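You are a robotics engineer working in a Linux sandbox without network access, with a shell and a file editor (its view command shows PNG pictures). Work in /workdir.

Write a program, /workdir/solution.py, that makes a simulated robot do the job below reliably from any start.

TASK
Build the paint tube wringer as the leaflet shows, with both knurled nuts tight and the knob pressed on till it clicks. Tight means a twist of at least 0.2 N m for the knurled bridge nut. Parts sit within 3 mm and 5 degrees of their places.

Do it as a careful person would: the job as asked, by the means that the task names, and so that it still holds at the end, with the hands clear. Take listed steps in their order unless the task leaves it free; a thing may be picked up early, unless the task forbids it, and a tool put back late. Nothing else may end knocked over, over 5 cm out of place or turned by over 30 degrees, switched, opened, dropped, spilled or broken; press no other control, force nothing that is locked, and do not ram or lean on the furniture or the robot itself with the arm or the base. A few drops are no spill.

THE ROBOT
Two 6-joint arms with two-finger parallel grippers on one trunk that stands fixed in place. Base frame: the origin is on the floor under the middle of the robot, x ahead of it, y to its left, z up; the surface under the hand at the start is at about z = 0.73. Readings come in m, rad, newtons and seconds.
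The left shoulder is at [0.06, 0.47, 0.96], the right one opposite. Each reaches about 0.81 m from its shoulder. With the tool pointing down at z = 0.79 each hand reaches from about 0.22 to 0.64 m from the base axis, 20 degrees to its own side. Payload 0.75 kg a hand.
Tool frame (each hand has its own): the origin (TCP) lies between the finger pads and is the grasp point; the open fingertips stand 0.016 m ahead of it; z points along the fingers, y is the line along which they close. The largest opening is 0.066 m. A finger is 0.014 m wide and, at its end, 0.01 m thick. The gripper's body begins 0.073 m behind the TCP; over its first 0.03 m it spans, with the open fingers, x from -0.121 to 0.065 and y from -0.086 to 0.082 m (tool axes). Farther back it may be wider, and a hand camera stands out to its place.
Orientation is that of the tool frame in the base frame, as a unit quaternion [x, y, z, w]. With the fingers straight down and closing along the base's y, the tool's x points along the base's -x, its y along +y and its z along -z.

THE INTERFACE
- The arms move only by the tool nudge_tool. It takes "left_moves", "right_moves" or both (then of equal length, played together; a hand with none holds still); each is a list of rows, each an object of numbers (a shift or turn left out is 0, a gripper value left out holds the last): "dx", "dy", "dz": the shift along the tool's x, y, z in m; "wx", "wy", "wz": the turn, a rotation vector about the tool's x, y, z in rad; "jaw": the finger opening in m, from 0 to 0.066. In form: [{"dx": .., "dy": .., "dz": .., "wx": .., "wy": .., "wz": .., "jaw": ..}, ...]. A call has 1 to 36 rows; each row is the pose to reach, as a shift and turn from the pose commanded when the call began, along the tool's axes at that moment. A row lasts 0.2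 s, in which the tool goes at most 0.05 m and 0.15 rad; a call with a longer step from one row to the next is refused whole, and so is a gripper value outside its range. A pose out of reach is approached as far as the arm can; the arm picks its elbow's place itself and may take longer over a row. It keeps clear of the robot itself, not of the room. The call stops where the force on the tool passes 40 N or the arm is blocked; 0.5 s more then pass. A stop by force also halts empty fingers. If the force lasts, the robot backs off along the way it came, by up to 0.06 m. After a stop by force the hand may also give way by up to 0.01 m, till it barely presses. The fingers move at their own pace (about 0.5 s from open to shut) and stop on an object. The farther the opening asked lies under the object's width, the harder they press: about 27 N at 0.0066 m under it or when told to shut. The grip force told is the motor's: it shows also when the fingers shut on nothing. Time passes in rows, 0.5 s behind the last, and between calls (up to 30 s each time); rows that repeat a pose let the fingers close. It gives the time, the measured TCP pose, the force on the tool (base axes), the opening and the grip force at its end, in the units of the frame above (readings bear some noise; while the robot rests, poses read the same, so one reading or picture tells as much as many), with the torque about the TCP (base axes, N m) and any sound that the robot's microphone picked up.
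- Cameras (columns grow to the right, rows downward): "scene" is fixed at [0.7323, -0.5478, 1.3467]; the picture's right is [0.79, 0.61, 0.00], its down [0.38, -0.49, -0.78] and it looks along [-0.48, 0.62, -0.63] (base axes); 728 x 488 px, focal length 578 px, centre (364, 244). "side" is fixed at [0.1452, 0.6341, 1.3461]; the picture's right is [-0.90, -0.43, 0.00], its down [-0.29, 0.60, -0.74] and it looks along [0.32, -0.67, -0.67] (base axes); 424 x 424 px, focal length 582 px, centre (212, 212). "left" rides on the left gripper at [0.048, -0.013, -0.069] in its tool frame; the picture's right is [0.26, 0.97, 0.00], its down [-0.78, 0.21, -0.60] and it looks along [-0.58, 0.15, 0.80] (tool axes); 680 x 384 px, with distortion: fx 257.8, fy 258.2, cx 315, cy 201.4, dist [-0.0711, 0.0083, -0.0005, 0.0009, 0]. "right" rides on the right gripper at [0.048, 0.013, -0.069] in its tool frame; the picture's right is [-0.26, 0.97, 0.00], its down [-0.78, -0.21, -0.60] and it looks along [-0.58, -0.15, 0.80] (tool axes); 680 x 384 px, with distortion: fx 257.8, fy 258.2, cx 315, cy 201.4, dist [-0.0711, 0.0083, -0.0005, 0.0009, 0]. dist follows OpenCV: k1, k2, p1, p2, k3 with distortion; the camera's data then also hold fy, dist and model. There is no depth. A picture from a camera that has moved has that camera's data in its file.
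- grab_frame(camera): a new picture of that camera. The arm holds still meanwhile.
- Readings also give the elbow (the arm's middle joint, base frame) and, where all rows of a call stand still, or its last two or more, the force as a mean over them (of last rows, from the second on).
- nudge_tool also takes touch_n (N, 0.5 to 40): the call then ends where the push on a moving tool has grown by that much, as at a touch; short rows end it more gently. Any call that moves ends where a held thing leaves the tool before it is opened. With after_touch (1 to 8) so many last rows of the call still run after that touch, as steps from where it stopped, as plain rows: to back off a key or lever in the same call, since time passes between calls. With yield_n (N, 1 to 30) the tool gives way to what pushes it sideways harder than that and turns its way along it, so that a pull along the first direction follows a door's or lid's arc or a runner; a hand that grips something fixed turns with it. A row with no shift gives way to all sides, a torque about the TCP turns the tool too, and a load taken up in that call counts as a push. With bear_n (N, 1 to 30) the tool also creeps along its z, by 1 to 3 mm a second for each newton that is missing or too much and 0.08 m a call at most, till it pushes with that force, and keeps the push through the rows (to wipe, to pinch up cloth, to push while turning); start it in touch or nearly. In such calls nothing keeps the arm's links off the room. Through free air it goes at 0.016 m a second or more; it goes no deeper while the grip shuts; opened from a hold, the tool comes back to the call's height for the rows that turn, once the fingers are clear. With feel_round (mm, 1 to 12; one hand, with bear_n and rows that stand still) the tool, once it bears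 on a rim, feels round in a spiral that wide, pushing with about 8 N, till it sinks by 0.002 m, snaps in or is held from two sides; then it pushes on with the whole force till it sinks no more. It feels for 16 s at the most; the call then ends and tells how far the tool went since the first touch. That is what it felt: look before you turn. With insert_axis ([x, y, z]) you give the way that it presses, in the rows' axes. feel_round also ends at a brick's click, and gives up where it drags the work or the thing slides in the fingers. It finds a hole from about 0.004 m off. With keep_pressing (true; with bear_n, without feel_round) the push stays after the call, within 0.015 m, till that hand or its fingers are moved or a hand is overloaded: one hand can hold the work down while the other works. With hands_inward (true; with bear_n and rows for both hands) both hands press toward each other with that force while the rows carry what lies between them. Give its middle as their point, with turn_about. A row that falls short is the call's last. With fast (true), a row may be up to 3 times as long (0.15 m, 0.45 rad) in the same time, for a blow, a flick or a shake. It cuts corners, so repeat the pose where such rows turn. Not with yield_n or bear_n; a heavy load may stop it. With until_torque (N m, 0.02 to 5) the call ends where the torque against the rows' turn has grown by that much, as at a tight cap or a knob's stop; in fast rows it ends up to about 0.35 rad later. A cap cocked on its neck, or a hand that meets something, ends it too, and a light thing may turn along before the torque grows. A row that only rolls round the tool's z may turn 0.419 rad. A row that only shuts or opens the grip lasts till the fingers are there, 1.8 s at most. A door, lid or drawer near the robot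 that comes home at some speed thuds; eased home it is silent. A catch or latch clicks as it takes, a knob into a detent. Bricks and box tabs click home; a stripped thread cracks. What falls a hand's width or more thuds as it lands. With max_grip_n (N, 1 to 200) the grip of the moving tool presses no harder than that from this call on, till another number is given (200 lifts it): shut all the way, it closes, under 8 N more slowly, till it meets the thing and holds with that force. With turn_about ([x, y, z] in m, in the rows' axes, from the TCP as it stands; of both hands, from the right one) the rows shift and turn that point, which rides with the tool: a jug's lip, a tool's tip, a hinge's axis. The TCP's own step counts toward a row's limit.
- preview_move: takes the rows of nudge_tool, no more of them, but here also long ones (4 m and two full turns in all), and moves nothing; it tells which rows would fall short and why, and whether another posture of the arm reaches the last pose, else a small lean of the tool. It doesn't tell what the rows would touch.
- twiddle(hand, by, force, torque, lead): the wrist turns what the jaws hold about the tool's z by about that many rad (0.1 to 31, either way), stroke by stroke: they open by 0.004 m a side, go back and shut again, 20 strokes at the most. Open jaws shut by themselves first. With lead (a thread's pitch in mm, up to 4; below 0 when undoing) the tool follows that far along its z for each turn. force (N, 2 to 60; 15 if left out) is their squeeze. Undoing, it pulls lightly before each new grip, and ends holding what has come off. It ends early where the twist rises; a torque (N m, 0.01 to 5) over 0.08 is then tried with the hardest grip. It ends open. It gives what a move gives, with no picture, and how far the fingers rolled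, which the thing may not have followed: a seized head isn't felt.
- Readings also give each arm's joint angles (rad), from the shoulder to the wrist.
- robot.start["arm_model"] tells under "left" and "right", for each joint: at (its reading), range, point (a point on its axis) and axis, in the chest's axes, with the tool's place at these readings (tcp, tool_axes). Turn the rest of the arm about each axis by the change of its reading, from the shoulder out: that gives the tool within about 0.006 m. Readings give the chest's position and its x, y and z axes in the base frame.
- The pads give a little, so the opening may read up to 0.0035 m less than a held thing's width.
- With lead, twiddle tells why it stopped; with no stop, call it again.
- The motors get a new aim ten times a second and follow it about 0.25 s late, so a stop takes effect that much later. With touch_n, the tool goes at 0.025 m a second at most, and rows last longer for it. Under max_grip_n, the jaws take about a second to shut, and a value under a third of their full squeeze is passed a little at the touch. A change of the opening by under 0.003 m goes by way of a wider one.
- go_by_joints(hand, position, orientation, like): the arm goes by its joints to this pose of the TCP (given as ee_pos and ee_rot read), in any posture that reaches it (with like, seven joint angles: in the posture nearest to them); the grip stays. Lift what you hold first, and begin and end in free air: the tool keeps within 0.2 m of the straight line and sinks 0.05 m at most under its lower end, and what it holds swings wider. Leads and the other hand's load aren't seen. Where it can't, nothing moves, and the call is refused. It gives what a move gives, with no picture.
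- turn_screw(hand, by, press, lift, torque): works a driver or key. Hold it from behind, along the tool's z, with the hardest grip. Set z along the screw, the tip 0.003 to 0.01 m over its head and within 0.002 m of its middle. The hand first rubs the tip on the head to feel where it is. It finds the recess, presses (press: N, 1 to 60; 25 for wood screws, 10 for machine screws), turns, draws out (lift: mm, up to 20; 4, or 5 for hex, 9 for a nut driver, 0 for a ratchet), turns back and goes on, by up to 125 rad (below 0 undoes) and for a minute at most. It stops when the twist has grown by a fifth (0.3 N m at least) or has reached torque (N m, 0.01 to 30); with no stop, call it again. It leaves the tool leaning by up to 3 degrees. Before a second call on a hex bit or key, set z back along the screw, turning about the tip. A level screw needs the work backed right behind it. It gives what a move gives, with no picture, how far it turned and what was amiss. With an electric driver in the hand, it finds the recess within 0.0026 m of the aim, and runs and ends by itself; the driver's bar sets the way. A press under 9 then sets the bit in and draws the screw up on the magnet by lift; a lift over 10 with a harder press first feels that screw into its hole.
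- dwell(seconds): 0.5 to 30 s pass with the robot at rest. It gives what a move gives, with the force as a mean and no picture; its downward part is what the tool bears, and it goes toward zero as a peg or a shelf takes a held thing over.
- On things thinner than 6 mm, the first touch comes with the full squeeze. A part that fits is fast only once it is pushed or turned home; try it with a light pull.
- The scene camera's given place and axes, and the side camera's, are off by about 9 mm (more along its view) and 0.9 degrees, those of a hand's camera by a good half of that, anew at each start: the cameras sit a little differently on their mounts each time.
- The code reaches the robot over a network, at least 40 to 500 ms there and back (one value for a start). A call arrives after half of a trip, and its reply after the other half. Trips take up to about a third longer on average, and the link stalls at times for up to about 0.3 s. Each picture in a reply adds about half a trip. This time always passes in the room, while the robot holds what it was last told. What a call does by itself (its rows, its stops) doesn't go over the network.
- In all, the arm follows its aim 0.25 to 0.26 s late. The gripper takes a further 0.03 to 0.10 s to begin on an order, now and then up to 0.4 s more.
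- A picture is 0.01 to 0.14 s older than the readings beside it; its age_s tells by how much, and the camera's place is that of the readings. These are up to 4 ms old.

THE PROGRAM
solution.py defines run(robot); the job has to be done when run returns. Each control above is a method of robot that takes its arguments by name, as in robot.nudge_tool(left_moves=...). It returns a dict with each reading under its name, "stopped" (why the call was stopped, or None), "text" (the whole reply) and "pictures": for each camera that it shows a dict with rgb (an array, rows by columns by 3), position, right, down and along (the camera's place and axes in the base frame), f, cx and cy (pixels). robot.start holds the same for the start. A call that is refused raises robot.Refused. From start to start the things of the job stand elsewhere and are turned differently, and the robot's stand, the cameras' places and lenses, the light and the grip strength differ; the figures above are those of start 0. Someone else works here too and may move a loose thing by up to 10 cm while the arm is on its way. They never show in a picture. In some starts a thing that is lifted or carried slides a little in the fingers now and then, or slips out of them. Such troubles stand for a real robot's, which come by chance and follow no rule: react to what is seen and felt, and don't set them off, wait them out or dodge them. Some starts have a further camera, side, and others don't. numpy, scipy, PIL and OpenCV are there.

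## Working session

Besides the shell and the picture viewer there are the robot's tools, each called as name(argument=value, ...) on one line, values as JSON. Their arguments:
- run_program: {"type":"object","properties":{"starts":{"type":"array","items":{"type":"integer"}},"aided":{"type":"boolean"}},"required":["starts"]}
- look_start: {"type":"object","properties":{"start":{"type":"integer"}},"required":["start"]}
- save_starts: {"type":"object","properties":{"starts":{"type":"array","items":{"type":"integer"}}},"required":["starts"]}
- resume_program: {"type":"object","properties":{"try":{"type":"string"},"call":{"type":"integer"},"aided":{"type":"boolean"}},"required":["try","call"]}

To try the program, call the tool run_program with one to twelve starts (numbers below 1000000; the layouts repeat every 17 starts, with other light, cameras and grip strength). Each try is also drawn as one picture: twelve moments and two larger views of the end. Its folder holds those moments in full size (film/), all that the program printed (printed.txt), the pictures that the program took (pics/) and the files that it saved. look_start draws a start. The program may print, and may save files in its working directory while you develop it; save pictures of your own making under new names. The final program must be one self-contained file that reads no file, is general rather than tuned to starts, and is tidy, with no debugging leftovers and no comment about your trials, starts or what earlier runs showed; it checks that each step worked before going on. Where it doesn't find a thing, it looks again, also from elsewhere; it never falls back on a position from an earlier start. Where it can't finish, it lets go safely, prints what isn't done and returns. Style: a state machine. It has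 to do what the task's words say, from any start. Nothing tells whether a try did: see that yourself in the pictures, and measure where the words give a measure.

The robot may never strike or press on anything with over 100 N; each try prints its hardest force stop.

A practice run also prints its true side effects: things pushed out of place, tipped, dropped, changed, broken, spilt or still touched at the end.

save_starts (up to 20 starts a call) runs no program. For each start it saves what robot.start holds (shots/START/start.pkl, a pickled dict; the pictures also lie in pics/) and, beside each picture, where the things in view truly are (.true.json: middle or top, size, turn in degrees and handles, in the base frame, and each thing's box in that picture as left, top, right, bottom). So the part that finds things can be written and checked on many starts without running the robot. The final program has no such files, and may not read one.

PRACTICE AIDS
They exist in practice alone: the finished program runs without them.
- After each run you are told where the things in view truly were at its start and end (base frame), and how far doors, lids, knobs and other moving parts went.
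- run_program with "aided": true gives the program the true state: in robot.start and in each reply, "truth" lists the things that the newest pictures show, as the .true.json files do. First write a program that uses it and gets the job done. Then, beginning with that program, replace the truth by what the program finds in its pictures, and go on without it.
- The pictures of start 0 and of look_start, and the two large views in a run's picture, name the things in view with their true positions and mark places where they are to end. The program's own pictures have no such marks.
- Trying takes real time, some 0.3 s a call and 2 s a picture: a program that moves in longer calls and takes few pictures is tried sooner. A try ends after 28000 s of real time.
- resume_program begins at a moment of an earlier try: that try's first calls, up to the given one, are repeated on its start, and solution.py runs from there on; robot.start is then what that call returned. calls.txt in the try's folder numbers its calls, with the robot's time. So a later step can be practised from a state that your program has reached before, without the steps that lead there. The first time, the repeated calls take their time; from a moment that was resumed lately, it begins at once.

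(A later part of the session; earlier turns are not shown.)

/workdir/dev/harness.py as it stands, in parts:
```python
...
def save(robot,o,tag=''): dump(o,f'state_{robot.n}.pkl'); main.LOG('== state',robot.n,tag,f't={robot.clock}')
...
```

```bash
cd /workdir; cat src/20_camera.py
```

```text
# ---------------------------------------------------------------------------------------------- pictures

MAT_HALF = np.array([0.17, 0.26])
MAT_HEIGHT = 0.738
TABLE = -0.008
PITCH = 0.02
GRID_X = np.arange(-0.15, 0.151, PITCH)
GRID_Y = np.arange(-0.24, 0.241, PITCH)
GRID = np.array([[[x, y, 0], [0, PITCH, 0]] for x in GRID_X for y in GRID_Y[:-1]]
                + [[[x, y, 0], [PITCH, 0, 0]] for x in GRID_X[:-1] for y in GRID_Y])


def sample(image, pixels):
    """The image's values at these pixel places; zero outside it."""
    flat = pixels.reshape(-1, 2).astype(np.float32)
    count = len(flat)
    flat = np.concatenate([flat, np.zeros((256 - count % 256, 2), np.float32)]).reshape(-1, 256, 2)
    out = cv2.remap(image, flat, None, cv2.INTER_LINEAR, borderMode=cv2.BORDER_CONSTANT)
    return out.reshape((-1,) + image.shape[2:])[:count].reshape(pixels.shape[:-1] + image.shape[2:])


def shrink(mask, size):
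    return cv2.erode(mask.astype(np.uint8), np.ones((size, size), np.uint8)) > 0


def grow(mask, size):
    return cv2.dilate(mask.astype(np.uint8), np.ones((size, size), np.uint8)) > 0


class View:
    """One picture, its lens and the place of its camera."""

    def __init__(self, picture):
        self.rgb = np.asarray(picture["rgb"])
        self.focal = np.array([picture["f"], picture.get("fy", picture["f"])], float)
        self.centre = np.array([picture["cx"], picture["cy"]], float)
        self.dist = np.array(picture.get("dist", [0] * 5), float)
        axes = np.c_[picture["right"], picture["down"], picture["along"]]
        self.read = pose(nearest_rotation(axes), picture["position"])
        self.place = self.read
        self.height, self.width = self.rgb.shape[:2]
        self.located = False
        self.tool = None
        self.fingers = np.zeros((self.height, self.width), bool)
        self.mat_colour = None

    @cached_property
    def soft(self):
        return cv2.GaussianBlur(self.rgb.astype(np.float32), (0, 0), 0.7)

    def green(self):
        r, g, b = np.moveaxis(self.soft, 2, 0)
        total = r + g + b + 12
        return (g - r > 0.035 * total) & (g - b > 0.005 * total)

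    def pale(self):
        """Pixels much brighter than the mat and of little colour, as the table's are."""
        rgb, green = self.soft, self.green()
        level = np.median(rgb[green].sum(1)) if green.any() else 200
        return (rgb.sum(2) > 1.5 * level) & (rgb[..., 0] < 1.45 * rgb[..., 2]) & ~green

    def tinted(self, tint, points):
        """Which of the points look like this material. The mat's colour is the white balance."""
        colours = sample(self.soft, self.project(points))
        r, g, b = np.moveaxis(np.log((colours + 4) / (self.mat_colour + 4)), -1, 0)
        light, warm, yellow = (r + g + b) / 3, r - g, g - b
        plain = (warm > 0.12) & (warm < 0.45) & (yellow < 0.15)
        glare = plain & (light > 0.85) & (warm < 0.265) | (colours[..., :2].min(-1) > 243)
        return {"red": (warm > 0.65) & (yellow < 0.25),
                "gold": (warm > 0.12) & (yellow > 0.15) & (yellow > warm - 0.2),
                "black": plain & (light < 0.42) & (yellow < warm - 0.27),
                "cream": plain & (light > 0.45) & (yellow > warm - 0.305) | glare,
                "grey": plain & (light > 0.1)}[tint]

    def _distort(self, x, y):
        k1, k2, p1, p2, k3 = self.dist
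        r2 = np.minimum(x * x + y * y, 6)
        gain = 1 + r2 * (k1 + r2 * (k2 + r2 * k3))
        return gain, 2 * p1 * x * y + p2 * (r2 + 2 * x * x), p1 * (r2 + 2 * y * y) + 2 * p2 * x * y

    def project(self, points, place=None):
        place = self.place if place is None else place
        local = (np.asarray(points, float) - place[:3, 3]) @ place[:3, :3]
        depth = np.maximum(local[..., 2], 1e-4)
        x, y = local[..., 0] / depth, local[..., 1] / depth
        gain, dx, dy = self._distort(x, y)
        return np.stack([x * gain + dx, y * gain + dy], -1) * self.focal + self.centre

    def rays(self, pixels):
        """Directions in the camera's axes."""
        seen = (np.asarray(pixels, float) - self.centre) / self.focal
        x, y = seen[..., 0], seen[..., 1]
        for _ in range(8):
            gain, dx, dy = self._distort(x, y)
            x, y = (seen[..., 0] - dx) / gain, (seen[..., 1] - dy) / gain
        return np.stack([x, y, np.ones_like(x)], -1)

    def shows(self, points, margin=2):
        """Which of the points lie in the picture, clear of the hand's own fingers."""
        points = np.asarray(points, float)
        ahead = unit(points - self.place[:3, 3]) @ self.place[:3, 2] > 0.4
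        u, v = np.moveaxis(self.project(points), -1, 0)
        inside = ahead & (u >= margin) & (v >= margin) & (u < self.width - 1 - margin) & (v < self.height - 1 - margin)
        return inside & ~self.fingers[np.where(inside, v, 0).round().astype(int), np.where(inside, u, 0).round().astype(int)]


class GridFit:
    """Finds where a camera truly is from the mat's printed grid."""

    def __init__(self, view):
        self.view = view
        self.mat = view.green()
        self.inner = shrink(self.mat, 3).astype(np.float32)
        self.light = np.log(view.rgb.astype(np.float32).sum(2) + 20)

    def run(self, guess, blind):
        """Sets the view's place; blind means that the guess may be degrees and centimetres off."""
        view = self.view
        view.place = guess
        if blind:
            view.located = self._lock() and self._refine((4, 2)) and self._choose_cell(guess) and self._refine((2, 2))
        else:
            view.located = self._refine((4, 2, 2))
            miss = gap(view.place, guess)
            view.located = view.located and norm(miss[:3]) < 7 * MM and norm(miss[3:]) < 0.03
        if not view.located:
            view.place = guess
        return view.located

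    def _lines(self, span):
        """Model points on the grid, where each was seen, and the direction across its line."""
        view = self.view
        points = GRID[:, 0, None] + GRID[:, 1, None] * np.linspace(0.12, 0.88, 13)[None, :, None]
        points = points[view.shows(points[:, 6])]
        pixels = view.project(points)
        along = pixels[:, -1] - pixels[:, 0]
        across = unit(along[:, ::-1] * [-1, 1])
        beside = points[:, 6] + unit(points[:, -1] - points[:, 0])[:, [1, 0, 2]] * PITCH
        spacing = np.abs(((view.project(beside) - pixels[:, 6]) * across).sum(1))
        use = (sample(self.inner, pixels[:, 6]) > 0.9) & (norm(along) > 5) & (spacing > 7)
        points, pixels, across, spacing = points[use, 6], pixels[use], across[use], spacing[use]
        if len(points) == 0:
            return points, pixels[:, 6], across
        steps = np.arange(-span - 3, span + 3.01, 0.5)
        probe = pixels[:, :, None] + steps[None, None, :, None] * across[:, None, None]
        light, on_mat = sample(self.light, probe), sample(self.inner, probe) > 0.99
        light = cv2.GaussianBlur(light.reshape(-1, len(steps)), (7, 1), 1.2).reshape(light.shape)
        rise, fall = light[..., 5:-5] - light[..., :-10], light[..., 5:-5] - light[..., 10:]
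        valid = on_mat[..., 5:-5] & on_mat[..., :-10] & on_mat[..., 10:]
        steps, count = steps[5:-5], valid.sum(1)
        ridge = (np.clip(np.minimum(rise, fall) / 2 + (rise + fall) / 4, -0.15, 0.15) * valid).sum(1)
        ridge = ridge / np.maximum(count, 1) * (count >= 7) * (np.abs(steps) < spacing[:, None] / 2)
        rows, top = np.arange(len(ridge)), ridge[:, 1:-1].argmax(1) + 1
        a, b, c = ridge[rows, top - 1], ridge[rows, top], ridge[rows, top + 1]
        offset = steps[top] + 0.25 * (a - c) / np.minimum(a - 2 * b + c, -1e-9)
        good = (b > 0.008) & (b >= a) & (b >= c) & (a > 0) & (c > 0)
        return points[good], (pixels[:, 6] + offset[:, None] * across)[good], across[good]

    def _refine(self, spans):
        view, start = self.view, self.view.place
        trust = 1 / np.r_[[0.01] * 3, [0.05] * 3] ** 2
        for span in spans:
            points, seen, across = self._lines(span)
            if len(points) < 30:
                return False
            scale = span / 3 if span > 2 else 0.35

            def errors(place):
                return ((view.project(points, place) - seen) * across).sum(1)

            for _ in range(3):
                error = errors(view.place)
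                slope = np.stack([(errors(stepped(view.place, e * 1e-5)) - error) / 1e-5 for e in np.eye(6)], 1)
                weight = 1 / (scale ** 2 + error ** 2)
                normal = slope.T @ (slope * weight[:, None]) + np.diag(trust)
                pull = slope.T @ (weight * error) + gap(view.place, start) * trust
                view.place = stepped(view.place, -np.linalg.solve(normal, pull))
        view.information = normal
        close = np.abs(errors(view.place)) < 0.5
        return close.sum() >= 30 and close.mean() > 0.8

    def _ridges(self):
        """Rays through bright line pixels on the mat, and the normals of the planes that hold those lines."""
        view = self.view
        ridge = cv2.GaussianBlur(self.light, (0, 0), 0.9) - cv2.GaussianBlur(self.light, (0, 0), 2.2)
        ridge = np.clip(ridge * shrink(self.mat, 7), -0.03, 0.03)
        du, dv = cv2.Sobel(ridge, -1, 1, 0), cv2.Sobel(ridge, -1, 0, 1)
        uu, uv, vv = (cv2.GaussianBlur(k, (0, 0), 3) for k in (du * du, du * dv, dv * dv))
        v, u = np.nonzero((np.hypot(uu - vv, 2 * uv) > 0.55 * (uu + vv)) & (ridge > 0.004))
        every = max(1, len(u) // 4000)
        u, v = u[::every], v[::every]
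        slant = np.arctan2(2 * uv[v, u], uu[v, u] - vv[v, u]) / 2
        rays = view.rays(np.c_[u, v])
        return unit(rays), unit(np.cross(rays, view.rays(np.c_[u - np.sin(slant), v + np.cos(slant)])))

    def _lock(self):
        """The camera's axes from the lines' directions, its height from their spacing, its place within a cell."""
        view = self.view
        rays, normals = self._ridges()
        if len(rays) < 100:
            return False
        rot = view.place[:3, :3]
        for scale in (0.1, 0.1, 0.05, 0.05, 0.03, 0.03, 0.02, 0.02):
            turned = normals @ rot.T
            family = (np.abs(turned[:, 1]) < np.abs(turned[:, 0])).astype(int)
            error, slope = (turned * np.eye(3)[family]).sum(1), np.cross(turned, np.eye(3)[family])
            weight = 1 / (1 + (error / scale) ** 2) ** 2
            normal = slope.T @ (slope * weight[:, None]) + 1e-3 * np.eye(3)
            rot = turn(-np.linalg.solve(normal, slope.T @ (weight * error))) @ rot
        use = np.abs(error) < 0.15
        rays, family = rays[use] @ rot.T, family[use]
        if min((family == 0).sum(), (family == 1).sum()) < 20:
            return False
        x_axis, y_axis = (self._vanishing(rays[family == k], k) for k in (0, 1))
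        fix = nearest_rotation(np.array([x_axis, y_axis, np.cross(x_axis, y_axis)]))
        rays = rays @ fix.T
        steep = rays[:, 2] < -0.55
        rays, family = rays[steep], family[steep]
        if min((family == 0).sum(), (family == 1).sum()) < 20:
            return False
        heights = view.place[2, 3] + np.arange(-0.03, 0.03, 0.0005)
        spread = np.where(family == 1, rays[:, 0], rays[:, 1]) / -rays[:, 2]
        waves = np.exp(2j * np.pi * np.outer(heights, spread) / PITCH)
        waves = np.c_[waves[:, family == 1].mean(1), waves[:, family == 0].mean(1)]
        best = np.abs(waves).sum(1).argmax()
        xy = np.array([GRID_X[0], GRID_Y[0]]) - np.angle(waves[best]) * PITCH / (2 * np.pi)
        xy += PITCH * np.round((view.place[:2, 3] - xy) / PITCH)
        view.place = pose(fix @ rot, [*xy, heights[best]])
        return True

    @staticmethod
    def _vanishing(rays, k):
        """The direction near axis k about which the rays bunch most sharply into lines."""
        rays, best = rays[::max(1, len(rays) // 700)], np.zeros(2)
        for side, rise, width in ((0.005, 0.008, 0.003), (0.001, 0.0016, 0.002)):
            tries = best + np.array([[i * side, j * rise] for i in range(-5, 6) for j in range(-10, 11)])
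            angles = np.arctan2(rays[:, 1 - k] - tries[:, :1] * rays[:, k], tries[:, 1:] * rays[:, k] - rays[:, 2])
            size = int(np.pi / width) + 1
            bins = np.clip((angles + np.pi / 2) / width, 0, size - 1).astype(int) + size * np.arange(len(tries))[:, None]
            counts = np.bincount(bins.ravel(), minlength=size * len(tries)).reshape(len(tries), size)
            best = tries[((counts[:, 1:] + counts[:, :-1]) ** 2).sum(1).argmax()]
        axis = np.zeros(3)
        axis[k], axis[1 - k], axis[2] = 1, best[0], best[1]
        return unit(axis)

    def _choose_cell(self, guess):
        """The grid repeats; the mat's outline tells by how many whole cells the place is off."""
        view = self.view
        cells = np.stack(np.meshgrid(np.arange(-0.24, 0.241, PITCH), np.arange(-0.33, 0.331, PITCH), [0.0]), -1)
        cells = cells.reshape(-1, 3)
        points = cells[:, None] + np.array([[i, j, 0] for i in (-5, 0, 5) for j in (-5, 0, 5)]) * MM
        votes = sample(self.inner - 0.4 * view.pale().astype(np.float32), view.project(points))
        votes = (votes * view.shows(points)).mean(1)
        shifts = PITCH * np.array([[i, j, 0] for i in range(-3, 4) for j in range(-3, 4)])
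        scores = np.array([votes[(np.abs(cells + s)[:, :2] < MAT_HALF).all(1)].sum()
                           - (norm(view.place[:3, 3] + s - guess[:3, 3]) / 0.025) ** 2 / 2 for s in shifts])
        view.place = shifted(view.place, shifts[scores.argmax()])
        return np.diff(np.sort(scores))[-1] > 1.5


def mat_in(views):
    """How well the mat shows in these views, and its pose in the robot's base frame, to a centimetre or two."""
    step = 0.005
    xs, ys = np.arange(0.0, 0.9, step), np.arange(-0.7, 0.7, step)
    best = (-np.inf, None)
    marks = [view.green().astype(np.float32) - 0.5 * view.pale().astype(np.float32) for view in views]
    for yaw in np.radians(np.arange(-30, 31, 2)):
        points = np.stack(np.meshgrid(xs, ys, [MAT_HEIGHT], indexing="ij"), -1)[:, :, 0] @ rot_z(yaw).T
        votes = sum(sample(mark, view.project(points)) * view.shows(points) for mark, view in zip(marks, views))
        size = tuple(int(n) | 1 for n in np.round(2 * MAT_HALF[::-1] / step))
        score = cv2.blur(votes.astype(np.float32), size, borderType=cv2.BORDER_CONSTANT)
        if score.max() > best[0]:
            best = (score.max(), pose(rot_z(yaw), points[score >= 0.998 * score.max()].mean(0)))
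    return best


def find_mat(robot):
    pictures = robot.start["pictures"]
    for _ in range(3):
        score, mat = mat_in([View(picture) for picture in pictures.values()])
        if score > 0.15:
            return mat
        pictures = {camera: robot.grab_frame(camera=camera)["pictures"][camera] for camera in pictures}
    raise Trouble("the work mat is not in view")
```

```bash
cd /workdir; cat src/60_bench.py
```

```text
# ---------------------------------------------------------------------------------------------- handling

TOUR = ((0, 0.06, 0.30, 0, 0, 0), (0, 0.06, 0.26, -50, 0, 0), (0, 0.06, 0.22, -100, 0, 0), (0, 0.06, 0.22, -40, 20, 0),
        (0, 0.06, 0.22, -10, 0, 25), (0, 0.06, 0.22, 20, -15, 0), (0, 0.06, 0.22, 60, 0, 0), (0, 0.06, 0.22, 100, 0, -10),
        (0, 0.06, 0.22, 40, 10, -20), (0, 0.06, 0.2, 0, 0, 0))
SWEEP = ((0.09, 0.03, -150), (0, 0.2, -150), (-0.08, 0.2, 0), (0, 0.1, 0), (-0.08, 0.1, 45), (0, 0.2, 90), (0.08, 0.27, 90), (0, 0.2, 150))
UNKNOWN = Shape([block((-200, 180), (-430, 400), (0, 97))], step=500)
CLEARANCE = 16 * MM
HOVER, LIFT = 0.045, 0.025
FINGERTIPS = np.array([[0, -0.02, 0.01], [0, 0.02, 0.01]])
AT_REST = np.array([4 * MM, 4 * MM, 0.6 * MM, 0.015, 0.015, 0.06])
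CAMERA_DOUBT = np.array([1 * MM, 1 * MM, 1 * MM, 0.008, 0.008, 0.008])
FRAME_TOP = EZ * CHEEK_TOP * MM
FRAME_SEEN, FRAME_SURE = 0.38, 0.52
DRAW_STEP, HELD_BACK = 3 * MM, 6.5 * MM
JOGS = np.concatenate([np.diag([3 * MM, 3 * MM, 0, 0, 0, 0.04])[[0, 1, 5]] * sign for sign in (-1, 1)])
SNUG = np.array([0.3 * MM, 0.3 * MM, 0.3 * MM, 0.02, 0.012, 0.012])
IN_FINGERS = np.array([3 * MM, 0.3 * MM, 2.5 * MM, 0.05, 0.1, 0.012])
SINKING = np.array([0, 0, 2.5 * MM, 0, 0, 0])
SLIDES = [np.array([x * MM, 0, z * MM, 0, tip, 0]) for x, z, tip in ((-7, 0, 0), (7, 0, 0), (0, 5, 0), (0, 0, -0.15), (0, 0, 0.15))]


class Part:
    """A thing of the job: where it is, who holds it how, and its seat on the frame.
    It comes to its seat from the side way_in and first meets the frame at the distance entry.
    A fitted part rides with the frame; once its step is done, it counts as a piece of the frame."""

    def __init__(self, name, kind, seat=None, way_in=EZ, entry=0.0):
        self.name, self.kind, self.seat, self.way_in, self.entry = name, kind, seat, way_in, entry
        self.place = self.arm = self.held = self.width = None
        self.match = 1.0
        self.lost, self.fitted, self.done = True, False, False


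class Bench:
    """The two arms and all that is known about the things before them."""

    def __init__(self, robot, parts):
        mat = find_mat(robot)
        self.sounds = []
        self.arms = self.left, self.right = [Arm(robot, side, mat, self.sounds) for side in ("left", "right")]
        self.frame = Part("frame", frame_kind([]))
        self.parts = parts
        self.things = [self.frame, *parts]
        self.parked, self.mishaps = set(), []

    def solids(self, *without):
        known = [part for part in self.things if not (part.lost or part.done or part.arm or part in without)]
        return [(ROBOT_SLAB, self.slab), (FIXTURES, np.eye(4))] + [(part.kind.shape, part.place) for part in known]

    @property
    def slab(self):
        """The robot's foot, from where its two shoulders have been found to be."""
        across = self.left.root - self.right.root
        rot = rot_z(np.arctan2(-across[0], across[1]))
        middle = np.mean([arm.root - rot @ arm.shoulder for arm in self.arms], 0)
        return pose(rot, [*middle[:2], -MAT_HEIGHT])

    def terrain(self, *without):
        unknown = [(UNKNOWN, np.eye(4))] * any(part.lost for part in self.things)
        farthest = max((carry(part.place, part.kind.centre)[0] for part in self.things if not part.lost), default=0.0)
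        return Terrain(self.solids(*without) + unknown, self.mishaps, farthest)

    def load_of(self, arm):
        return next((part for part in self.parts if part.arm is arm), None)

    def put(self, part, place):
        for rider in self.parts if part is self.frame else ():
            if rider.fitted:
                rider.place = place @ inverse(part.place) @ rider.place
        part.place, part.lost = place, False

    def build_in(self, part):
        part.fitted = part.done = True
        self.frame.kind = frame_kind([part for part in self.parts if part.done])

    def misfit(self, part):
        """How far the part is from its seat: along its way in, aside, and in tilt."""
        place = inverse(self.frame.place) @ part.place
        offset, tilt = (place - part.seat)[:3, 3], angle_between(place[:3, 2], part.seat[:3, 2])
        tilt = min(tilt, np.pi - tilt) if part.kind is BRASS_KIND else tilt
        return offset @ part.way_in, norm(sideways(offset, part.way_in)), tilt

    def is_in(self, part):
        """Whether the part is in its place or part of the way in."""
        along, aside, _ = self.misfit(part)
        return aside < 7 * MM and -5 * MM < along < part.entry + 2 * MM

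    # ------------------------------------------------------------------ going about

    def outline(self, arm):
        load = self.load_of(arm)
        points = [PALM, fingers(arm.opening)]
        return np.concatenate(points + [carry(load.held, load.kind.shape.points)] if load else points)

    def travel(self, arm, goal):
        """Takes the hand to a pose, as high over everything as it must and no higher."""
        terrain, points, stops = self.terrain(), self.outline(arm), [arm.tool, goal]
        way, smooth = arm.way_through(stops)
        if not smooth:
            stops[1:1] = [arm.pulled_in(pose(swing(end[:3, 2], -EZ) @ end[:3, :3], end[:3, 3])) for end in stops]
            way, _ = arm.way_through(stops)
        height = max(tool[2, 3] + terrain.rise(carry(tool, points), CLEARANCE) for tool in way)
        corners = [arm.pulled_in(raised(stop, max(0.0, height - stop[2, 3]))) for k, stop in enumerate(stops)
                   if height > stop[2, 3] + MM or 0 < k < len(stops) - 1]
        self.parked.discard(arm)
        arm.move(*corners, goal, speed=0.022 if self.load_of(arm) else 0.032, wait=2)

    def park(self, arm):
        if arm not in self.parked:
            self.travel(arm, arm.model.base @ pose(DOWN, [0.33, 0.45 * arm.outward, 1.0]))
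            self.parked.add(arm)

    def other(self, arm):
        return self.right if arm is self.left else self.left

    def withdraw(self, arm):
        """Backs the hand out of whatever went wrong into free air, and brings its command in order.
        A part that has slipped or holds on to the frame is let go."""
        load = self.load_of(arm)
        if load is not None:
            load.place = arm.tool @ load.held
            if not (self.holds(load) and self.draw_out(load)):
                load.arm, load.lost, load = None, True, None
        if load is None:
            arm.set_jaws(min(OPEN, arm.opening + RELEASE))
        arm.relax()
        out = arm.pulled_in(backed(arm.tool, 0.03) if load is None else raised(arm.tool, LIFT))
        clear = arm.pulled_in(raised(out, max(0.0, self.terrain().rise(carry(out, self.outline(arm)), CLEARANCE))))
        arm.move(out, clear, speed=0.008, free=False)
        arm.reset_command()

    def vantage(self, arm, target, distance, yaw, lean=(0, 0), slide=0.0):
        """A pose from which the camera sees the target: leaning, or sliding toward the shoulder, till it is in reach."""
        out = unit((target - arm.root) * [1, 1, 0])
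        heading = rot_z(np.arctan2(out[1], out[0]))
        terrain, points = self.terrain(), self.outline(arm)
        for k in range(14):
            tilt = np.radians([lean[0] * arm.outward, lean[1] - (0 if slide else 3.5 * k), 0])
            rot = turn(heading @ tilt) @ heading @ rot_z(np.radians(yaw) * arm.outward) @ DOWN
            camera = pose(rot) @ arm.model.mount
            tool = pose(rot, target - out * slide * k - distance * camera[:3, :3] @ unit([0, -0.3, 1]) - camera[:3, 3])
            tool = raised(tool, max(0.0, terrain.rise(carry(tool, points), CLEARANCE) + 0.01))
            if arm.reaches(tool, 0.578):
                return tool
        return None

    def views_from(self, arm, stations, learn=False):
        views = []
        self.park(self.other(arm))
        for station in stations:
            tool = self.vantage(arm, *station)
            if tool is not None:
                self.travel(arm, tool)
                views.append(arm.look(learn))
        return views

    # ------------------------------------------------------------------ looking

    def calibrate(self, arm):
        """Shows the mat to the hand's camera from many postures, and gives the pictures."""
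        stations = [(np.array([x, y * arm.outward, 0]), distance, yaw, lean, 0.02) for x, y, distance, yaw, *lean in TOUR]
        views = self.views_from(arm, stations, learn=True) + self.sweep(arm, learn=True)
        if len(arm.model.sightings) < 8:
            raise Trouble(f"the {arm.side} camera cannot make out the mat's grid")
        return [view for view in views if view.located]

    def sweep(self, arm, learn=False, twist=0):
        stations = [(np.array([x, y * arm.outward, 0]), 0.24, yaw + twist) for x, y, yaw in SWEEP]
        return self.views_from(arm, stations, learn)

    def hints(self, part):
        """Where to look first for a part seen before: where that was, and on the way into its seat."""
        hints = [] if part.place is None else [[part.place]]
        if hints and part is not self.frame and norm((part.place - self.frame.place @ part.seat)[:3, 3]) < 0.08:
            hints.append([self.frame.place @ shifted(part.seat, part.way_in * part.entry * share) for share in (0, 0.5, 1)])
        return hints

    def could_lie(self, kind, terrain, place):
        """Whether a thing could be there: before the robot, and not in mid-air."""
        return (carry(inverse(self.slab), place[:3, 3])[0] > ROBOT_FRONT
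                and terrain.rise(carry(place, kind.shape.points), 4 * MM, grazing=True) > -8 * MM)

    def recognise(self, views):
        """Searches the pictures for the things that are lost. True if none is left."""
        for part in self.things:
            if part.lost and (part is self.frame or not self.frame.lost):
                alike = [other for other in self.things if other.lost and other.kind is part.kind]
                hints = [hint for other in alike for hint in self.hints(other)]
                possible = partial(self.could_lie, part.kind, Terrain(self.solids()))
                for other, (place, _) in zip(alike, search(part.kind, views, self.solids(), len(alike), hints, possible)):
                    self.put(other, place)
                    LOG("found", other.name, place, _)
        return not any(part.lost for part in self.things)

    def find_lost(self, views=()):
        """Searches these pictures, then looks all over the table, again and again from other sides."""
        views, twists = list(views), [0, 45, -45]
        while not (views and self.recognise(views[-36:])):
            if not twists:
                raise Trouble("cannot find the " + " and the ".join(part.name for part in self.things if part.lost))
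            twist = twists.pop(0)
            views += [view for arm in sorted(self.arms, key=lambda arm: arm in self.parked) for view in self.sweep(arm, twist=twist)]

    def relocate(self, part, arm):
        """Finds a thing that is no longer where it was: first close by, then all over the table."""
        part.lost = True
        self.find_lost(self.views_from(arm, [(part.place[:3, 3] * [1, 1, 0], 0.25, yaw) for yaw in (-70, 0, 70)]))

    def measure(self, part, view, spread=AT_REST, spans=(10, 6, 3)):
        """Corrects a lying part's pose from a close picture. Gives the match, or zero if it is not there."""
        place, score = rate(part.kind, part.place, [view], self.solids(part), spread, spans, least_cover=0.4)
        LOG("measure", part.name, gap(place, part.place), score)
        if score < 0.25:
            return 0.0
        part.place = place
        return score

    def measure_frame(self, view, arm):
        """Corrects where the frame stands; where no grid was seen, also the height and lean of the camera."""
        frame, shape, load = self.frame.place, self.frame.kind.shape, self.load_of(arm)
        others = self.solids(self.frame) + ([(load.kind.shape, view.tool @ load.held)] if load else [])
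        spread = np.diag(FLAT ** 2) + spread_about(view.place, CAMERA_DOUBT / (6 if view.located else 1), frame[:3, 3])
        fits = [fit(shape, frame, [view], spread, others, spans) for spans in ((5, 3), (14, 9, 5, 3))]
        if best_of(fits)[1] < FRAME_SURE:
            fits += [fit(shape, stepped(frame, jog), [view], spread, others, (9, 5, 3)) for jog in JOGS]
        place, score = most_telling(shape, fits, [view], others)
        LOG("frame", gap(place, frame), score)
        if score < FRAME_SEEN:
            self.frame.lost = True
            raise Trouble("the frame is not where it was")
        self.put(self.frame, pose(rot_z(yaw_of(place)), carry(place, FRAME_TOP) * [1, 1, 0]))
        fix = self.frame.place @ inverse(place)
        arm.touch_up, view.place, view.tool = fix @ arm.touch_up, fix @ view.place, fix @ view.tool

    @staticmethod
    def holds(part):
        return part.width - 4.5 * MM < part.arm.opening < part.width + 3.5 * MM

    def measure_load(self, part, view):
        """Corrects how the part sits between the fingers. It is taken to have slid only where that matches clearly better."""
        if not self.holds(part):
            raise Trouble(f"the {part.name} left the fingers")

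        def fitted(deviations, slide=0 * SNUG):
            guess = view.tool @ stepped(part.held, slide)
            spread = spread_about(view.tool, deviations, guess[:3, 3]) + np.diag(SINKING ** 2)
            return fit(part.kind.shape, guess, [view], spread, self.solids(), (12, 6, 3))

        snug, loose = fitted(SNUG), fitted(IN_FINGERS)
        if max(snug[1], loose[1]) < 0.8 * part.match:
            loose = best_of([loose] + [fitted(IN_FINGERS, slide) for slide in SLIDES])
        place, score = loose if loose[1] > 1.12 * snug[1] else snug
        LOG("load", part.name, gap(inverse(view.tool) @ place, part.held), snug[1], loose[1], part.arm.opening)
        part.held, part.place, part.match = inverse(view.tool) @ place, place, score

    # ------------------------------------------------------------------ taking and leaving

    def pick(self, part, choice):
        """Takes a part up. False if it was not where it had been seen."""
        arm, grip = choice.arm, choice.grip
        part.place = choice.tool @ inverse(grip.tool)
        self.mishaps.append(choice.tool)
        self.park(self.other(arm))
        arm.set_jaws(grip.opening)
        self.travel(arm, backed(choice.tool, HOVER))
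        match, tool = self.measure(part, arm.look()), part.place @ grip.tool
        if not match or norm((tool - choice.tool)[:3, 3]) > 5 * MM:
            self.mishaps.pop()
            if match < 0.4:
                self.relocate(part, arm)
            return False
        for distance in (0.02, 0.007, 0.0):
            arm.move(backed(tool, distance), speed=0.008)
        arm.settle(tool, FINGERTIPS, EZ, 1.0 * MM, 1.3 * MM)
        LOG("at grip", part.name, gap(arm.tool, tool))
        if norm(gap(arm.tool, tool)[:3]) > 4 * MM:
            raise Trouble(f"the fingers did not get round the {part.name}")
        held = inverse(arm.tool) @ part.place
        arm.set_jaws(0)
        part.arm, part.width, part.match = arm, grip.width, 0.55
        part.held = part.kind.between_jaws(held)
        if not self.draw_out(part):
            raise Trouble(f"the {part.name} has jammed")
        arm.move(arm.pulled_in(raised(arm.tool, LIFT)), speed=0.01)
        self.measure_load(part, arm.look())
        self.mishaps.pop()
        return True

    def draw_out(self, part):
        """Draws a held part out of its place, if it is in it, in short steps.
        False if it holds on, as a nut in its thread does: a harder pull would drag the frame."""
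        if self.is_in(part):
            arm, start, way = part.arm, part.arm.tool, self.frame.place[:3, :3] @ part.way_in
            arm.relax()
            for distance in np.arange(DRAW_STEP, part.entry - self.misfit(part)[0] + 12 * MM, DRAW_STEP):
                goal = arm.pulled_in(shifted(start, distance * way))
                arm.move(goal, speed=0.004, free=False)
                LOG("draw", distance * 1e3, (goal - arm.tool)[:3, 3] @ way * 1e3)
                if (goal - arm.tool)[:3, 3] @ way > HELD_BACK:
                    arm.relax()
                    return False
        return True

    def let_go(self, part):
        arm = part.arm
        part.place = arm.tool @ part.held
        arm.relax()
        arm.set_jaws(min(OPEN, part.width + RELEASE))
        part.arm = None
        tool = arm.tool
        arm.move(backed(tool, 0.012), backed(tool, HOVER), speed=0.01)

    def lay_down(self, part, puts):
        """Puts the held part on the mat where a hand can best take it on to one of the puts."""
        arm = part.arm
        hold = Choice(0.0, arm, Grip(inverse(part.held), part.width, part.width + RELEASE), arm.tool)
        _, spot = relay(self.arms, part.kind, part.place, [hold], puts, Terrain(self.solids(), self.mishaps))
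        LOG("lay", part.name, spot)
        if spot is None:
            raise Trouble(f"there is no room to lay the {part.name} down")
        self.travel(arm, arm.pulled_in(raised(spot, LIFT) @ inverse(part.held)))
        self.measure_load(part, arm.look())
        for above in (0.012, 0.004, 0.0):
            arm.move(raised(spot, above) @ inverse(part.held), speed=0.006, free=above > 0)
        LOG("laid", gap(arm.tool @ part.held, spot))
        self.let_go(part)
        part.place = part.kind.at_rest(shifted(spot, (part.place - spot)[:3, 3]))
        if part.kind.overturned(spot):
            self.relocate(part, arm)

    def make_room(self, part, puts):
        """Shifts the loose part that keeps the hands from this one."""
        for other in self.parts:
            if not (other is part or other.fitted) and plan(self.arms, part.kind, part.place, puts, self.terrain(part, other))[0]:
                pick, _ = plan(self.arms, other.kind, other.place, {}, self.terrain(other))
                if pick is not None:
                    if self.pick(other, pick):
                        self.lay_down(other, {})
                    return
        raise Trouble(f"no hand can take the {part.name}")

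    def fetch(self, part, puts):
        """Gets the part into a hand that can fit it, and gives that hand's choice among the puts."""
        if not puts:
            raise Trouble(f"no hand reaches the place of the {part.name}")
        for _ in range(8):
            pick, put = plan(self.arms, part.kind, part.place, puts, self.terrain(part))
            if pick is None:
                self.make_room(part, puts)
            elif self.pick(part, pick):
                if put is not None:
                    return put
                self.lay_down(part, puts)
        raise Trouble(f"could not get hold of the {part.name}")
```

```bash
cd /workdir; cat src/70_job.py
```

```text
# ---------------------------------------------------------------------------------------------- the job

THREAD_START, LEAD, FEEL_HEIGHT = 6.3 * MM, 1 * MM / (2 * np.pi), 0.9 * MM
BITE, BEARING, LIFTED = 0.5 * MM, 4 * MM, 3 * MM
APPROACH, CAUGHT, SKIDDED, SNAP_TRAVEL = 8 * MM, 3.5 * MM, 3.5 * MM, 2.5 * MM
WIGGLES = np.array([2, 3, 4, 4]) * MM
SEATED = np.array([0.8 * MM, 1.5 * MM, 0.6 * MM, 0.01, 0.01, 0.01])
ON_STUD = np.array([0.3 * MM, 0.3 * MM, 3 * MM, 0.005, 0.005, 1e-4])
NUDGES = np.array([[0, 0], [0, 0], [0.8, 0], [-0.8, 0], [0, 0.8], [0, -0.8]]) * MM
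TIGHT, ROLL_FRICTION = 0.2, 0.06
KNURL, ASTRAY, SEAT_PLAY = 0.4 * MM, 2.2 * MM, 2.5 * MM
REGRIP_PLAY = np.array([0.9, 1.2, 1.6]) * MM
FIRM_STROKE = np.arange(11) * 0.06
LONGEST_SWING, MOST_TURNS, MOST_FIRM_STROKES = 14, 14, 24
MOST_TROUBLES = 12


def kit():
    """The parts in the leaflet's order."""
    def seat(rot, *place):
        return pose(rot, np.array(place) * MM)

    nut_level = CHEEK_TOP + BRIDGE_THICK
    return [Part("steel roller", STEEL_KIND, seat(ALONG_SHAFT, SLOT_X, 0, 38), EZ, 47 * MM),
            Part("brass roller", BRASS_KIND, seat(ALONG_SHAFT, SLOT_X, 0, 59.5), EZ, 26 * MM),
            Part("bridge", BRIDGE_KIND, seat(None, STUD_X - 10, 0, CHEEK_TOP), EZ, (STUD_TOP - CHEEK_TOP) * MM),
            Part("left nut", NUT_KIND, seat(None, STUD_X, STUD_Y, nut_level), EZ, (STUD_TOP - nut_level) * MM),
            Part("right nut", NUT_KIND, seat(None, STUD_X, -STUD_Y, nut_level), EZ, (STUD_TOP - nut_level) * MM),
            Part("knob", KNOB_KIND, seat(ALONG_SHAFT, SLOT_X, -53.5, 38), -EY, 14.5 * MM)]


class Job:
    """The assembly as a state machine: each state is a method that gives the next state."""

    def __init__(self, robot):
        self.robot, self.parts = robot, kit()
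        self.bench = self.part = self.turner = None
        self.calibrated = False
        self.troubles = 0

    def step(self, state):
        try:
            return state()
        except (Trouble, self.robot.Refused, np.linalg.LinAlgError) as trouble:
            print("Trouble:", trouble)
            LOG("TROUBLE", trouble)
            self.troubles += 1
            return self.recover if self.bench and self.troubles < MOST_TROUBLES else self.give_up

    # ------------------------------------------------------------------ states

    def look_round(self):
        bench = self.bench = self.bench or Bench(self.robot, self.parts)
        for arm in bench.arms:
            arm.reset_command()
        views = bench.calibrate(bench.right) + bench.calibrate(bench.left)
        self.calibrated = True
        bench.find_lost(views)
        return self.choose_part

    def choose_part(self):
        self.part = next((part for part in self.parts if not part.done), None)
        if self.part is None:
            return self.finish
        return {NUT_KIND: self.start_nut, KNOB_KIND: self.press_on}.get(self.part.kind, self.lower_in)

    def lower_in(self):
        bench, part = self.bench, self.part
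        if not self.sits(part):
            puts = choices(bench.arms, part.kind, part.kind.fine_grips, self.at(part.seat), bench.terrain(part), EZ)
            self.thread(part, self.take(part, puts), 0.0)
            self.leave(part)
        bench.build_in(part)
        return self.choose_part

    def start_nut(self):
        bench, nut = self.bench, self.part
        loose = [part for part in self.parts if part.kind is NUT_KIND and not part.fitted]
        for part, place in zip(loose, sorted((part.place for part in loose), key=self.nut_order)):
            part.place = place
        puts = turning_choices(bench.arms, self.at(nut.seat), bench.terrain(nut))
        if puts and bench.is_in(nut):
            put = min(puts.values(), key=lambda put: put.total)
            self.reach_for(nut, put)
        else:
            put = bench.fetch(nut, puts)
            self.thread(nut, nut.seat @ pose(rot_z(put.arc[0])), THREAD_START)
            put.arm.relax()
            nut.arm, nut.place = None, self.at(raised(nut.seat, THREAD_START))
            if angle_between(put.arm.tool[:3, 2], put.tool[:3, 2]) > 0.05:
                self.grip_again(nut, put, THREAD_START, put.arc[0])
        self.turner, nut.fitted = put, True
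        return self.run_nut_down

    def run_nut_down(self):
        """Long strokes, till the fingers slip round the seated nut. Least is the lowest that it may be by now."""
        nut, put = self.part, self.turner
        height = least = self.bench.misfit(nut)[0]
        angles, unseen, spent = put.arc[0] - put.arc, 0.0, 0.0
        LOG("arc", len(put.arc), np.degrees(np.arccos(-put.grip.tool[2, 2])))
        while spent < MOST_TURNS * 2 * np.pi:
            turned, slipped, _ = self.stroke(nut, put, angles, least)
            height, least, unseen, spent = height - LEAD * turned, least - LEAD * turned, unseen + turned, spent + max(turned, 1.0)
            if unseen > 6 or slipped or turned < angles[-1] or least < FEEL_HEIGHT:
                height, unseen = self.nut_height(nut, max(height, 0.0), put.arm), 0.0
                least = min(least, height)
            if slipped and height < SEAT_PLAY:
                if least < FEEL_HEIGHT:
                    return self.tighten_nut
                least = FEEL_HEIGHT
            self.grip_again(nut, put, height, put.arc[0])
        raise Trouble(f"the {nut.name} does not run down its stud")

    def tighten_nut(self):
        """Short, slow strokes with the hardest grip; longer ones would squeeze the fingers off the nut."""
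        nut, put, twists = self.part, self.turner, []
        for _ in range(MOST_FIRM_STROKES):
            self.grip_again(nut, put, 0.0, put.arc.mean() + FIRM_STROKE.mean())
            _, slipped, twist = self.stroke(nut, put, FIRM_STROKE, 0.0, through=True)
            twists += [twist] * slipped
            if self.nut_height(nut, 0.0, put.arm) < SEAT_PLAY and is_tight(twists):
                self.count_as_held(nut, put)
                self.leave(nut)
                self.bench.build_in(nut)
                print(f"The {nut.name} is tight, at a twist of {max(twists):.2f} N m.")
                return self.choose_part
        raise Trouble(f"the {nut.name} does not get tight")

    def press_on(self):
        bench, knob = self.bench, self.part
        if not (self.clicked() and self.sits(knob)):
            way_in = bench.frame.place[:3, :3] @ knob.way_in
            goal = shifted(self.at(knob.seat), way_in * 3 * MM)
            seat = self.take(knob, choices(bench.arms, KNOB_KIND, KNOB_KIND.fine_grips, goal, bench.terrain(knob), way_in))
            bench.travel(knob.arm, knob.arm.pulled_in(self.tool_for(knob, seat, knob.way_in * 0.04 + EZ * 0.08)))
            self.check_both(knob)
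            bench.sounds.clear()
            aim = self.thread(knob, seat, SNAP_TRAVEL)
            while not self.clicked():
                aim -= 1.5 * MM
                if aim < -16 * MM:
                    raise Trouble("the knob did not click")
                self.push(knob, seat, knob.way_in * aim)
                LOG("press", aim * 1e3, self.offset(knob, seat) * 1e3)
            self.leave(knob)
            if not self.clicked():
                raise Trouble("the knob came loose again")
        bench.build_in(knob)
        return self.choose_part

    def recover(self):
        """Frees the hands, and finds the frame and every loose part anew."""
        bench = self.bench
        if not self.calibrated:
            return self.look_round
        for arm in bench.arms:
            if arm not in bench.parked:
                bench.withdraw(arm)
            load = bench.load_of(arm)
            if load is not None:
                if bench.frame.lost:
                    bench.relocate(bench.frame, arm)
                bench.lay_down(load, {})
        for part in bench.things:
            part.fitted, part.lost = part.done, not part.done
        bench.find_lost()
        return self.choose_part

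    def give_up(self):
        for arm in self.bench.arms if self.bench else ():
            with suppress(Trouble, self.robot.Refused):
                self.bench.withdraw(arm)
                if self.bench.load_of(arm):
                    self.bench.lay_down(self.bench.load_of(arm), {})
                self.bench.park(arm)
        print("Not done:", ", ".join(part.name for part in self.parts if not part.done) or "clearing the hands")

    def finish(self):
        for arm in self.bench.arms:
            self.bench.park(arm)
        print("The wringer is built.")

    # ------------------------------------------------------------------ putting parts in

    def at(self, seat):
        return self.bench.frame.place @ seat

    def sits(self, part):
        along, aside, tilt = self.bench.misfit(part)
        return abs(along) < 2.8 * MM and aside < 2.8 * MM and tilt < 0.07

    def clicked(self):
        """Whether the knob's catch was last heard to take rather than to let go."""
        heard = [sound for sound in self.bench.sounds if any(word in sound for word in ("snap", "click", "pop"))]
        return bool(heard) and "pop" not in heard[-1]

    def take(self, part, puts):
        """Fetches the part, and gives its seat turned as suits the hand."""
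        frame = self.bench.frame.place
        put = self.bench.fetch(part, puts)
        return pose((inverse(frame) @ put.tool @ inverse(put.grip.tool))[:3, :3], part.seat[:3, 3])

    def tool_for(self, part, seat, offset):
        return self.at(shifted(seat, offset)) @ inverse(part.held)

    def offset(self, part, seat):
        """Where the held part is from its seat, in the frame's axes."""
        return (inverse(self.bench.frame.place) @ part.arm.tool @ part.held)[:3, 3] - seat[:3, 3]

    def check_both(self, part):
        view = part.arm.look()
        self.bench.measure_load(part, view)
        self.bench.measure_frame(view, part.arm)

    def push(self, part, seat, offset):
        part.arm.move(self.tool_for(part, seat, offset), speed=0.004, free=False)

    def slide(self, part, seat, end, nudge, aim):
        """Feeds the part toward its seat in steps, keeping it lined up, till it is at the end, stays behind or skids off.
        Gives the aim reached."""
        arm, way_in, entry = part.arm, part.way_in, part.entry
        axis, guides = self.bench.frame.place[:3, :3] @ way_in, carry(part.held, part.kind.guides)
        slack, stuck_at, wiggles = 0.0, np.inf, []
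        while True:
            offset = self.offset(part, seat)
            distance = offset @ way_in
            LOG("slide", aim * 1e3, offset * 1e3)
            if distance > entry + MM:
                slack = np.clip(distance - aim, 0, CAUGHT)
            elif norm(sideways(offset, way_in)) > SKIDDED:
                return aim
            behind = distance - aim - slack
            if distance < stuck_at - 1.5 * MM:
                stuck_at, wiggles = distance, list(WIGGLES)
            if distance < end + 0.3 * MM or behind > CAUGHT and (distance < end + 1.5 * MM or not wiggles):
                return aim
            if behind > CAUGHT:
                LOG("  wiggle")
                arm.wiggle(wiggles.pop(0))
                aim -= MM
            else:
                close = -MM < distance - entry < 4.5 * MM
                if behind < CAUGHT / 2:
                    arm.settle(self.tool_for(part, seat, way_in * distance + nudge), guides, axis, (0.6 if close else 1.1) * MM, tries=1 + 2 * close)
                aim -= 2 * MM if abs(distance - entry) < 6 * MM or behind > CAUGHT / 2 else 3.5 * MM
            self.push(part, seat, way_in * aim + nudge)

    def thread(self, part, seat, end):
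        """Lines the held part up before its entry and slides it in till it is this far from its seat.
        Tries anew where it catches; a nut that holds on when drawn back has taken its thread. Gives the aim reached."""
        arm, way_in, entry = part.arm, part.way_in, part.entry
        self.bench.travel(arm, arm.pulled_in(self.tool_for(part, seat, way_in * (entry + 0.024))))
        for nudge in NUDGES @ np.array([EX, np.cross(way_in, EX)]):
            arm.move(self.tool_for(part, seat, way_in * (entry + APPROACH + 0.005)), speed=0.006)
            self.check_both(part)
            arm.move(self.tool_for(part, seat, way_in * (entry + APPROACH) + nudge), speed=0.004)
            along = entry + APPROACH
            for _ in range(2):
                aim = self.slide(part, seat, end, nudge, along)
                self.check_both(part)
                along, aside, tilt = self.bench.misfit(part)
                LOG("threaded", self.offset(part, seat) * 1e3, np.degrees(tilt))
                if along - end < min(2.5 * MM, (entry - end) / 2) and aside < SKIDDED and tilt < 0.13:
                    return aim
                if along > entry - 5 * MM or aside > 2.5 * MM or tilt > 0.13:
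                    break
            if not self.bench.draw_out(part):
                if part.kind is NUT_KIND:
                    return aim
                break
        raise Trouble(f"the {part.name} does not go into its place")

    def leave(self, part):
        """Lets go, and sees that the part sits in its place."""
        bench, arm = self.bench, part.arm
        bench.let_go(part)
        part.place, part.fitted = self.at(part.seat), True
        view = arm.look()
        bench.measure_frame(view, arm)
        part.place, score = fit(part.kind.shape, part.place, [view], SEATED, bench.solids(part), (5, 3))
        LOG("seated", part.name, gap(part.place, self.at(part.seat)), score)
        if score < 0.35 or not self.sits(part):
            raise Trouble(f"the {part.name} does not sit in its place")
        part.place = self.at(part.seat)

    # ------------------------------------------------------------------ nuts

    def nut_order(self, place):
        """A nut that is on the stud already comes first, else the one farther left."""
        return norm((place - self.at(self.part.seat))[:3, 3]) > 15 * MM, -place[1, 3]

    def stroke(self, nut, put, angles, height, through=False):
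        """Turns the held nut clockwise about its stud: bearing down till the thread bites, near the seat step by step.
        Fingers that slip ride up on the knurl, which ends the stroke unless it is to go through.
        Gives the angle done, whether they slipped, and the most twist felt."""
        arm, axis, loose = put.arm, self.at(nut.seat), height > THREAD_START - BITE
        closing = unit(sideways(arm.tool[:3, 1], EZ))
        axis = shifted(axis, closing * (closing @ (arm.tool - axis)[:3, 3]))
        start = inverse(axis) @ arm.tool
        tools = [axis @ pose(rot_z(-angle), -EZ * (BEARING * loose + min(LEAD * angle, max(height, 0)))) @ start for angle in angles]
        done, narrowest, slipped, twist, astray = 0, arm.opening, False, 0.0, False
        while done < len(angles) - 1 and not astray and (through or not slipped):
            goal = np.clip((height - LEAD * angles > FEEL_HEIGHT).sum() - 1, done + 1, done + LONGEST_SWING)
            arm.swing_round(tools, done, goal, wait=2)
            done, narrowest, twist = goal, min(narrowest, arm.opening), max(twist, arm.torque[2])
            astray = norm(gap(arm.tool, tools[done])[:2]) > ASTRAY
            slipped = bool(slipped or arm.opening > narrowest + KNURL or arm.torque[2] > TIGHT + ROLL_FRICTION)
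            LOG("stroke", angles[done], (height - LEAD * angles[done]) * 1e3, gap(arm.tool, tools[done]), arm.opening * 1e3, arm.torque[2], slipped)
            if loose and (arm.tool - tools[0])[2, 3] > BEARING + LIFTED:
                self.count_as_held(nut, put)
                raise Trouble(f"the {nut.name} came up off its stud")
        return angles[done], slipped, twist

    @staticmethod
    def count_as_held(nut, put):
        nut.arm, nut.width, nut.held = put.arm, put.grip.width, inverse(put.grip.tool)

    def nut_height(self, nut, guess, arm):
        view = arm.look()
        nut.place = self.at(raised(nut.seat, guess))
        self.bench.measure_frame(view, arm)
        if not self.bench.measure(nut, view, ON_STUD):
            raise Trouble(f"the {nut.name} is not on its stud")
        return self.bench.misfit(nut)[0]

    def reach_for(self, nut, put):
        """Brings the open hand down round a nut that is on its stud."""
        bench, arm, height = self.bench, put.arm, self.bench.misfit(nut)[0]
        bench.park(bench.other(arm))
        arm.set_jaws(put.grip.opening)
        bench.travel(arm, backed(raised(put.tool, height), HOVER))
        height = self.nut_height(nut, height, arm)
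        arm.move(backed(self.at(raised(nut.seat, height) @ pose(rot_z(put.arc[0]))) @ put.grip.tool, 0.004), speed=0.008)
        self.grip_again(nut, put, height, put.arc[0])

    def grip_again(self, nut, put, height, angle):
        """Opens, swings to this angle of the arc and takes hold of the nut anew."""
        arm, arc = put.arm, put.arc
        arm.relax()
        arm.set_jaws(put.grip.opening)
        level = raised(self.at(nut.seat), max(1.5 * MM, height - MM))
        here = arc[0] - (arc[0] + 0.3 - yaw_of(inverse(level) @ arm.tool @ inverse(put.grip.tool))) % (2 * np.pi) + 0.3
        tools = [level @ pose(rot_z(a)) @ put.grip.tool for a in np.linspace(here, angle, int(abs(angle - here) / ARC_STEP) + 2)]
        arm.swing_round(tools, 0, len(tools) - 1)
        middle = carry(inverse(put.grip.tool), [NUT_KIND.centre])
        if not any(arm.settle(tools[-1], middle, EZ, within, 2 * within, 3) for within in REGRIP_PLAY):
            raise Trouble(f"the hand cannot get round the {nut.name}")
        arm.set_jaws(0)
        if abs(arm.opening - put.grip.width) > 3 * MM:
            raise Trouble(f"the {nut.name} is not on its stud")
        arm.relax()


def is_tight(twists):
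    """From the most twist felt in each stroke that slipped. It is read at rest, when some of it has eased, so a clear one
    counts soon and a bare one only after more strokes."""
    return any(len(twists) >= count and max(twists) > level for count, level in ((2, TIGHT + 2 * ROLL_FRICTION), (4, TIGHT + ROLL_FRICTION), (7, TIGHT)))


def run(robot):
    job = Job(robot)
    state = job.look_round
    while state:
        state = job.step(state)
```

```bash
cd /workdir; python3 -c "
from PIL import Image
ims=[Image.open('runs/056_start186/pics/'+n+'.png').convert('RGB') for n in ['000_scene','000_right','006_right','009_right','011_right','000_left']]
W=728+680;H=488+384*2
m=Image.new('RGB',(W,H))
m.paste(ims[0],(0,0));m.paste(ims[1],(728,0));m.paste(ims[2],(0,488));m.paste(ims[3],(728,488));m.paste(ims[4],(0,872));m.paste(ims[5],(728,872))
m.save('v/a.png')"; head -20 runs/056_start186/calls.txt
```

```text
1 2.5 s go_by_joints
2 3.3 s go_by_joints
3 7.8 s nudge_tool
4 11.3 s nudge_tool
5 11.3 s grab_frame
6 14.9 s nudge_tool
7 14.9 s grab_frame
8 18.3 s nudge_tool
9 18.3 s grab_frame
10 23.9 s nudge_tool
11 24.0 s grab_frame
12 28.1 s nudge_tool
13 28.2 s grab_frame
14 32.2 s nudge_tool
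15 32.2 s grab_frame
16 36.7 s nudge_tool
17 36.8 s grab_frame
18 40.2 s nudge_tool
19 40.2 s grab_frame
20 44.4 s nudge_tool
```

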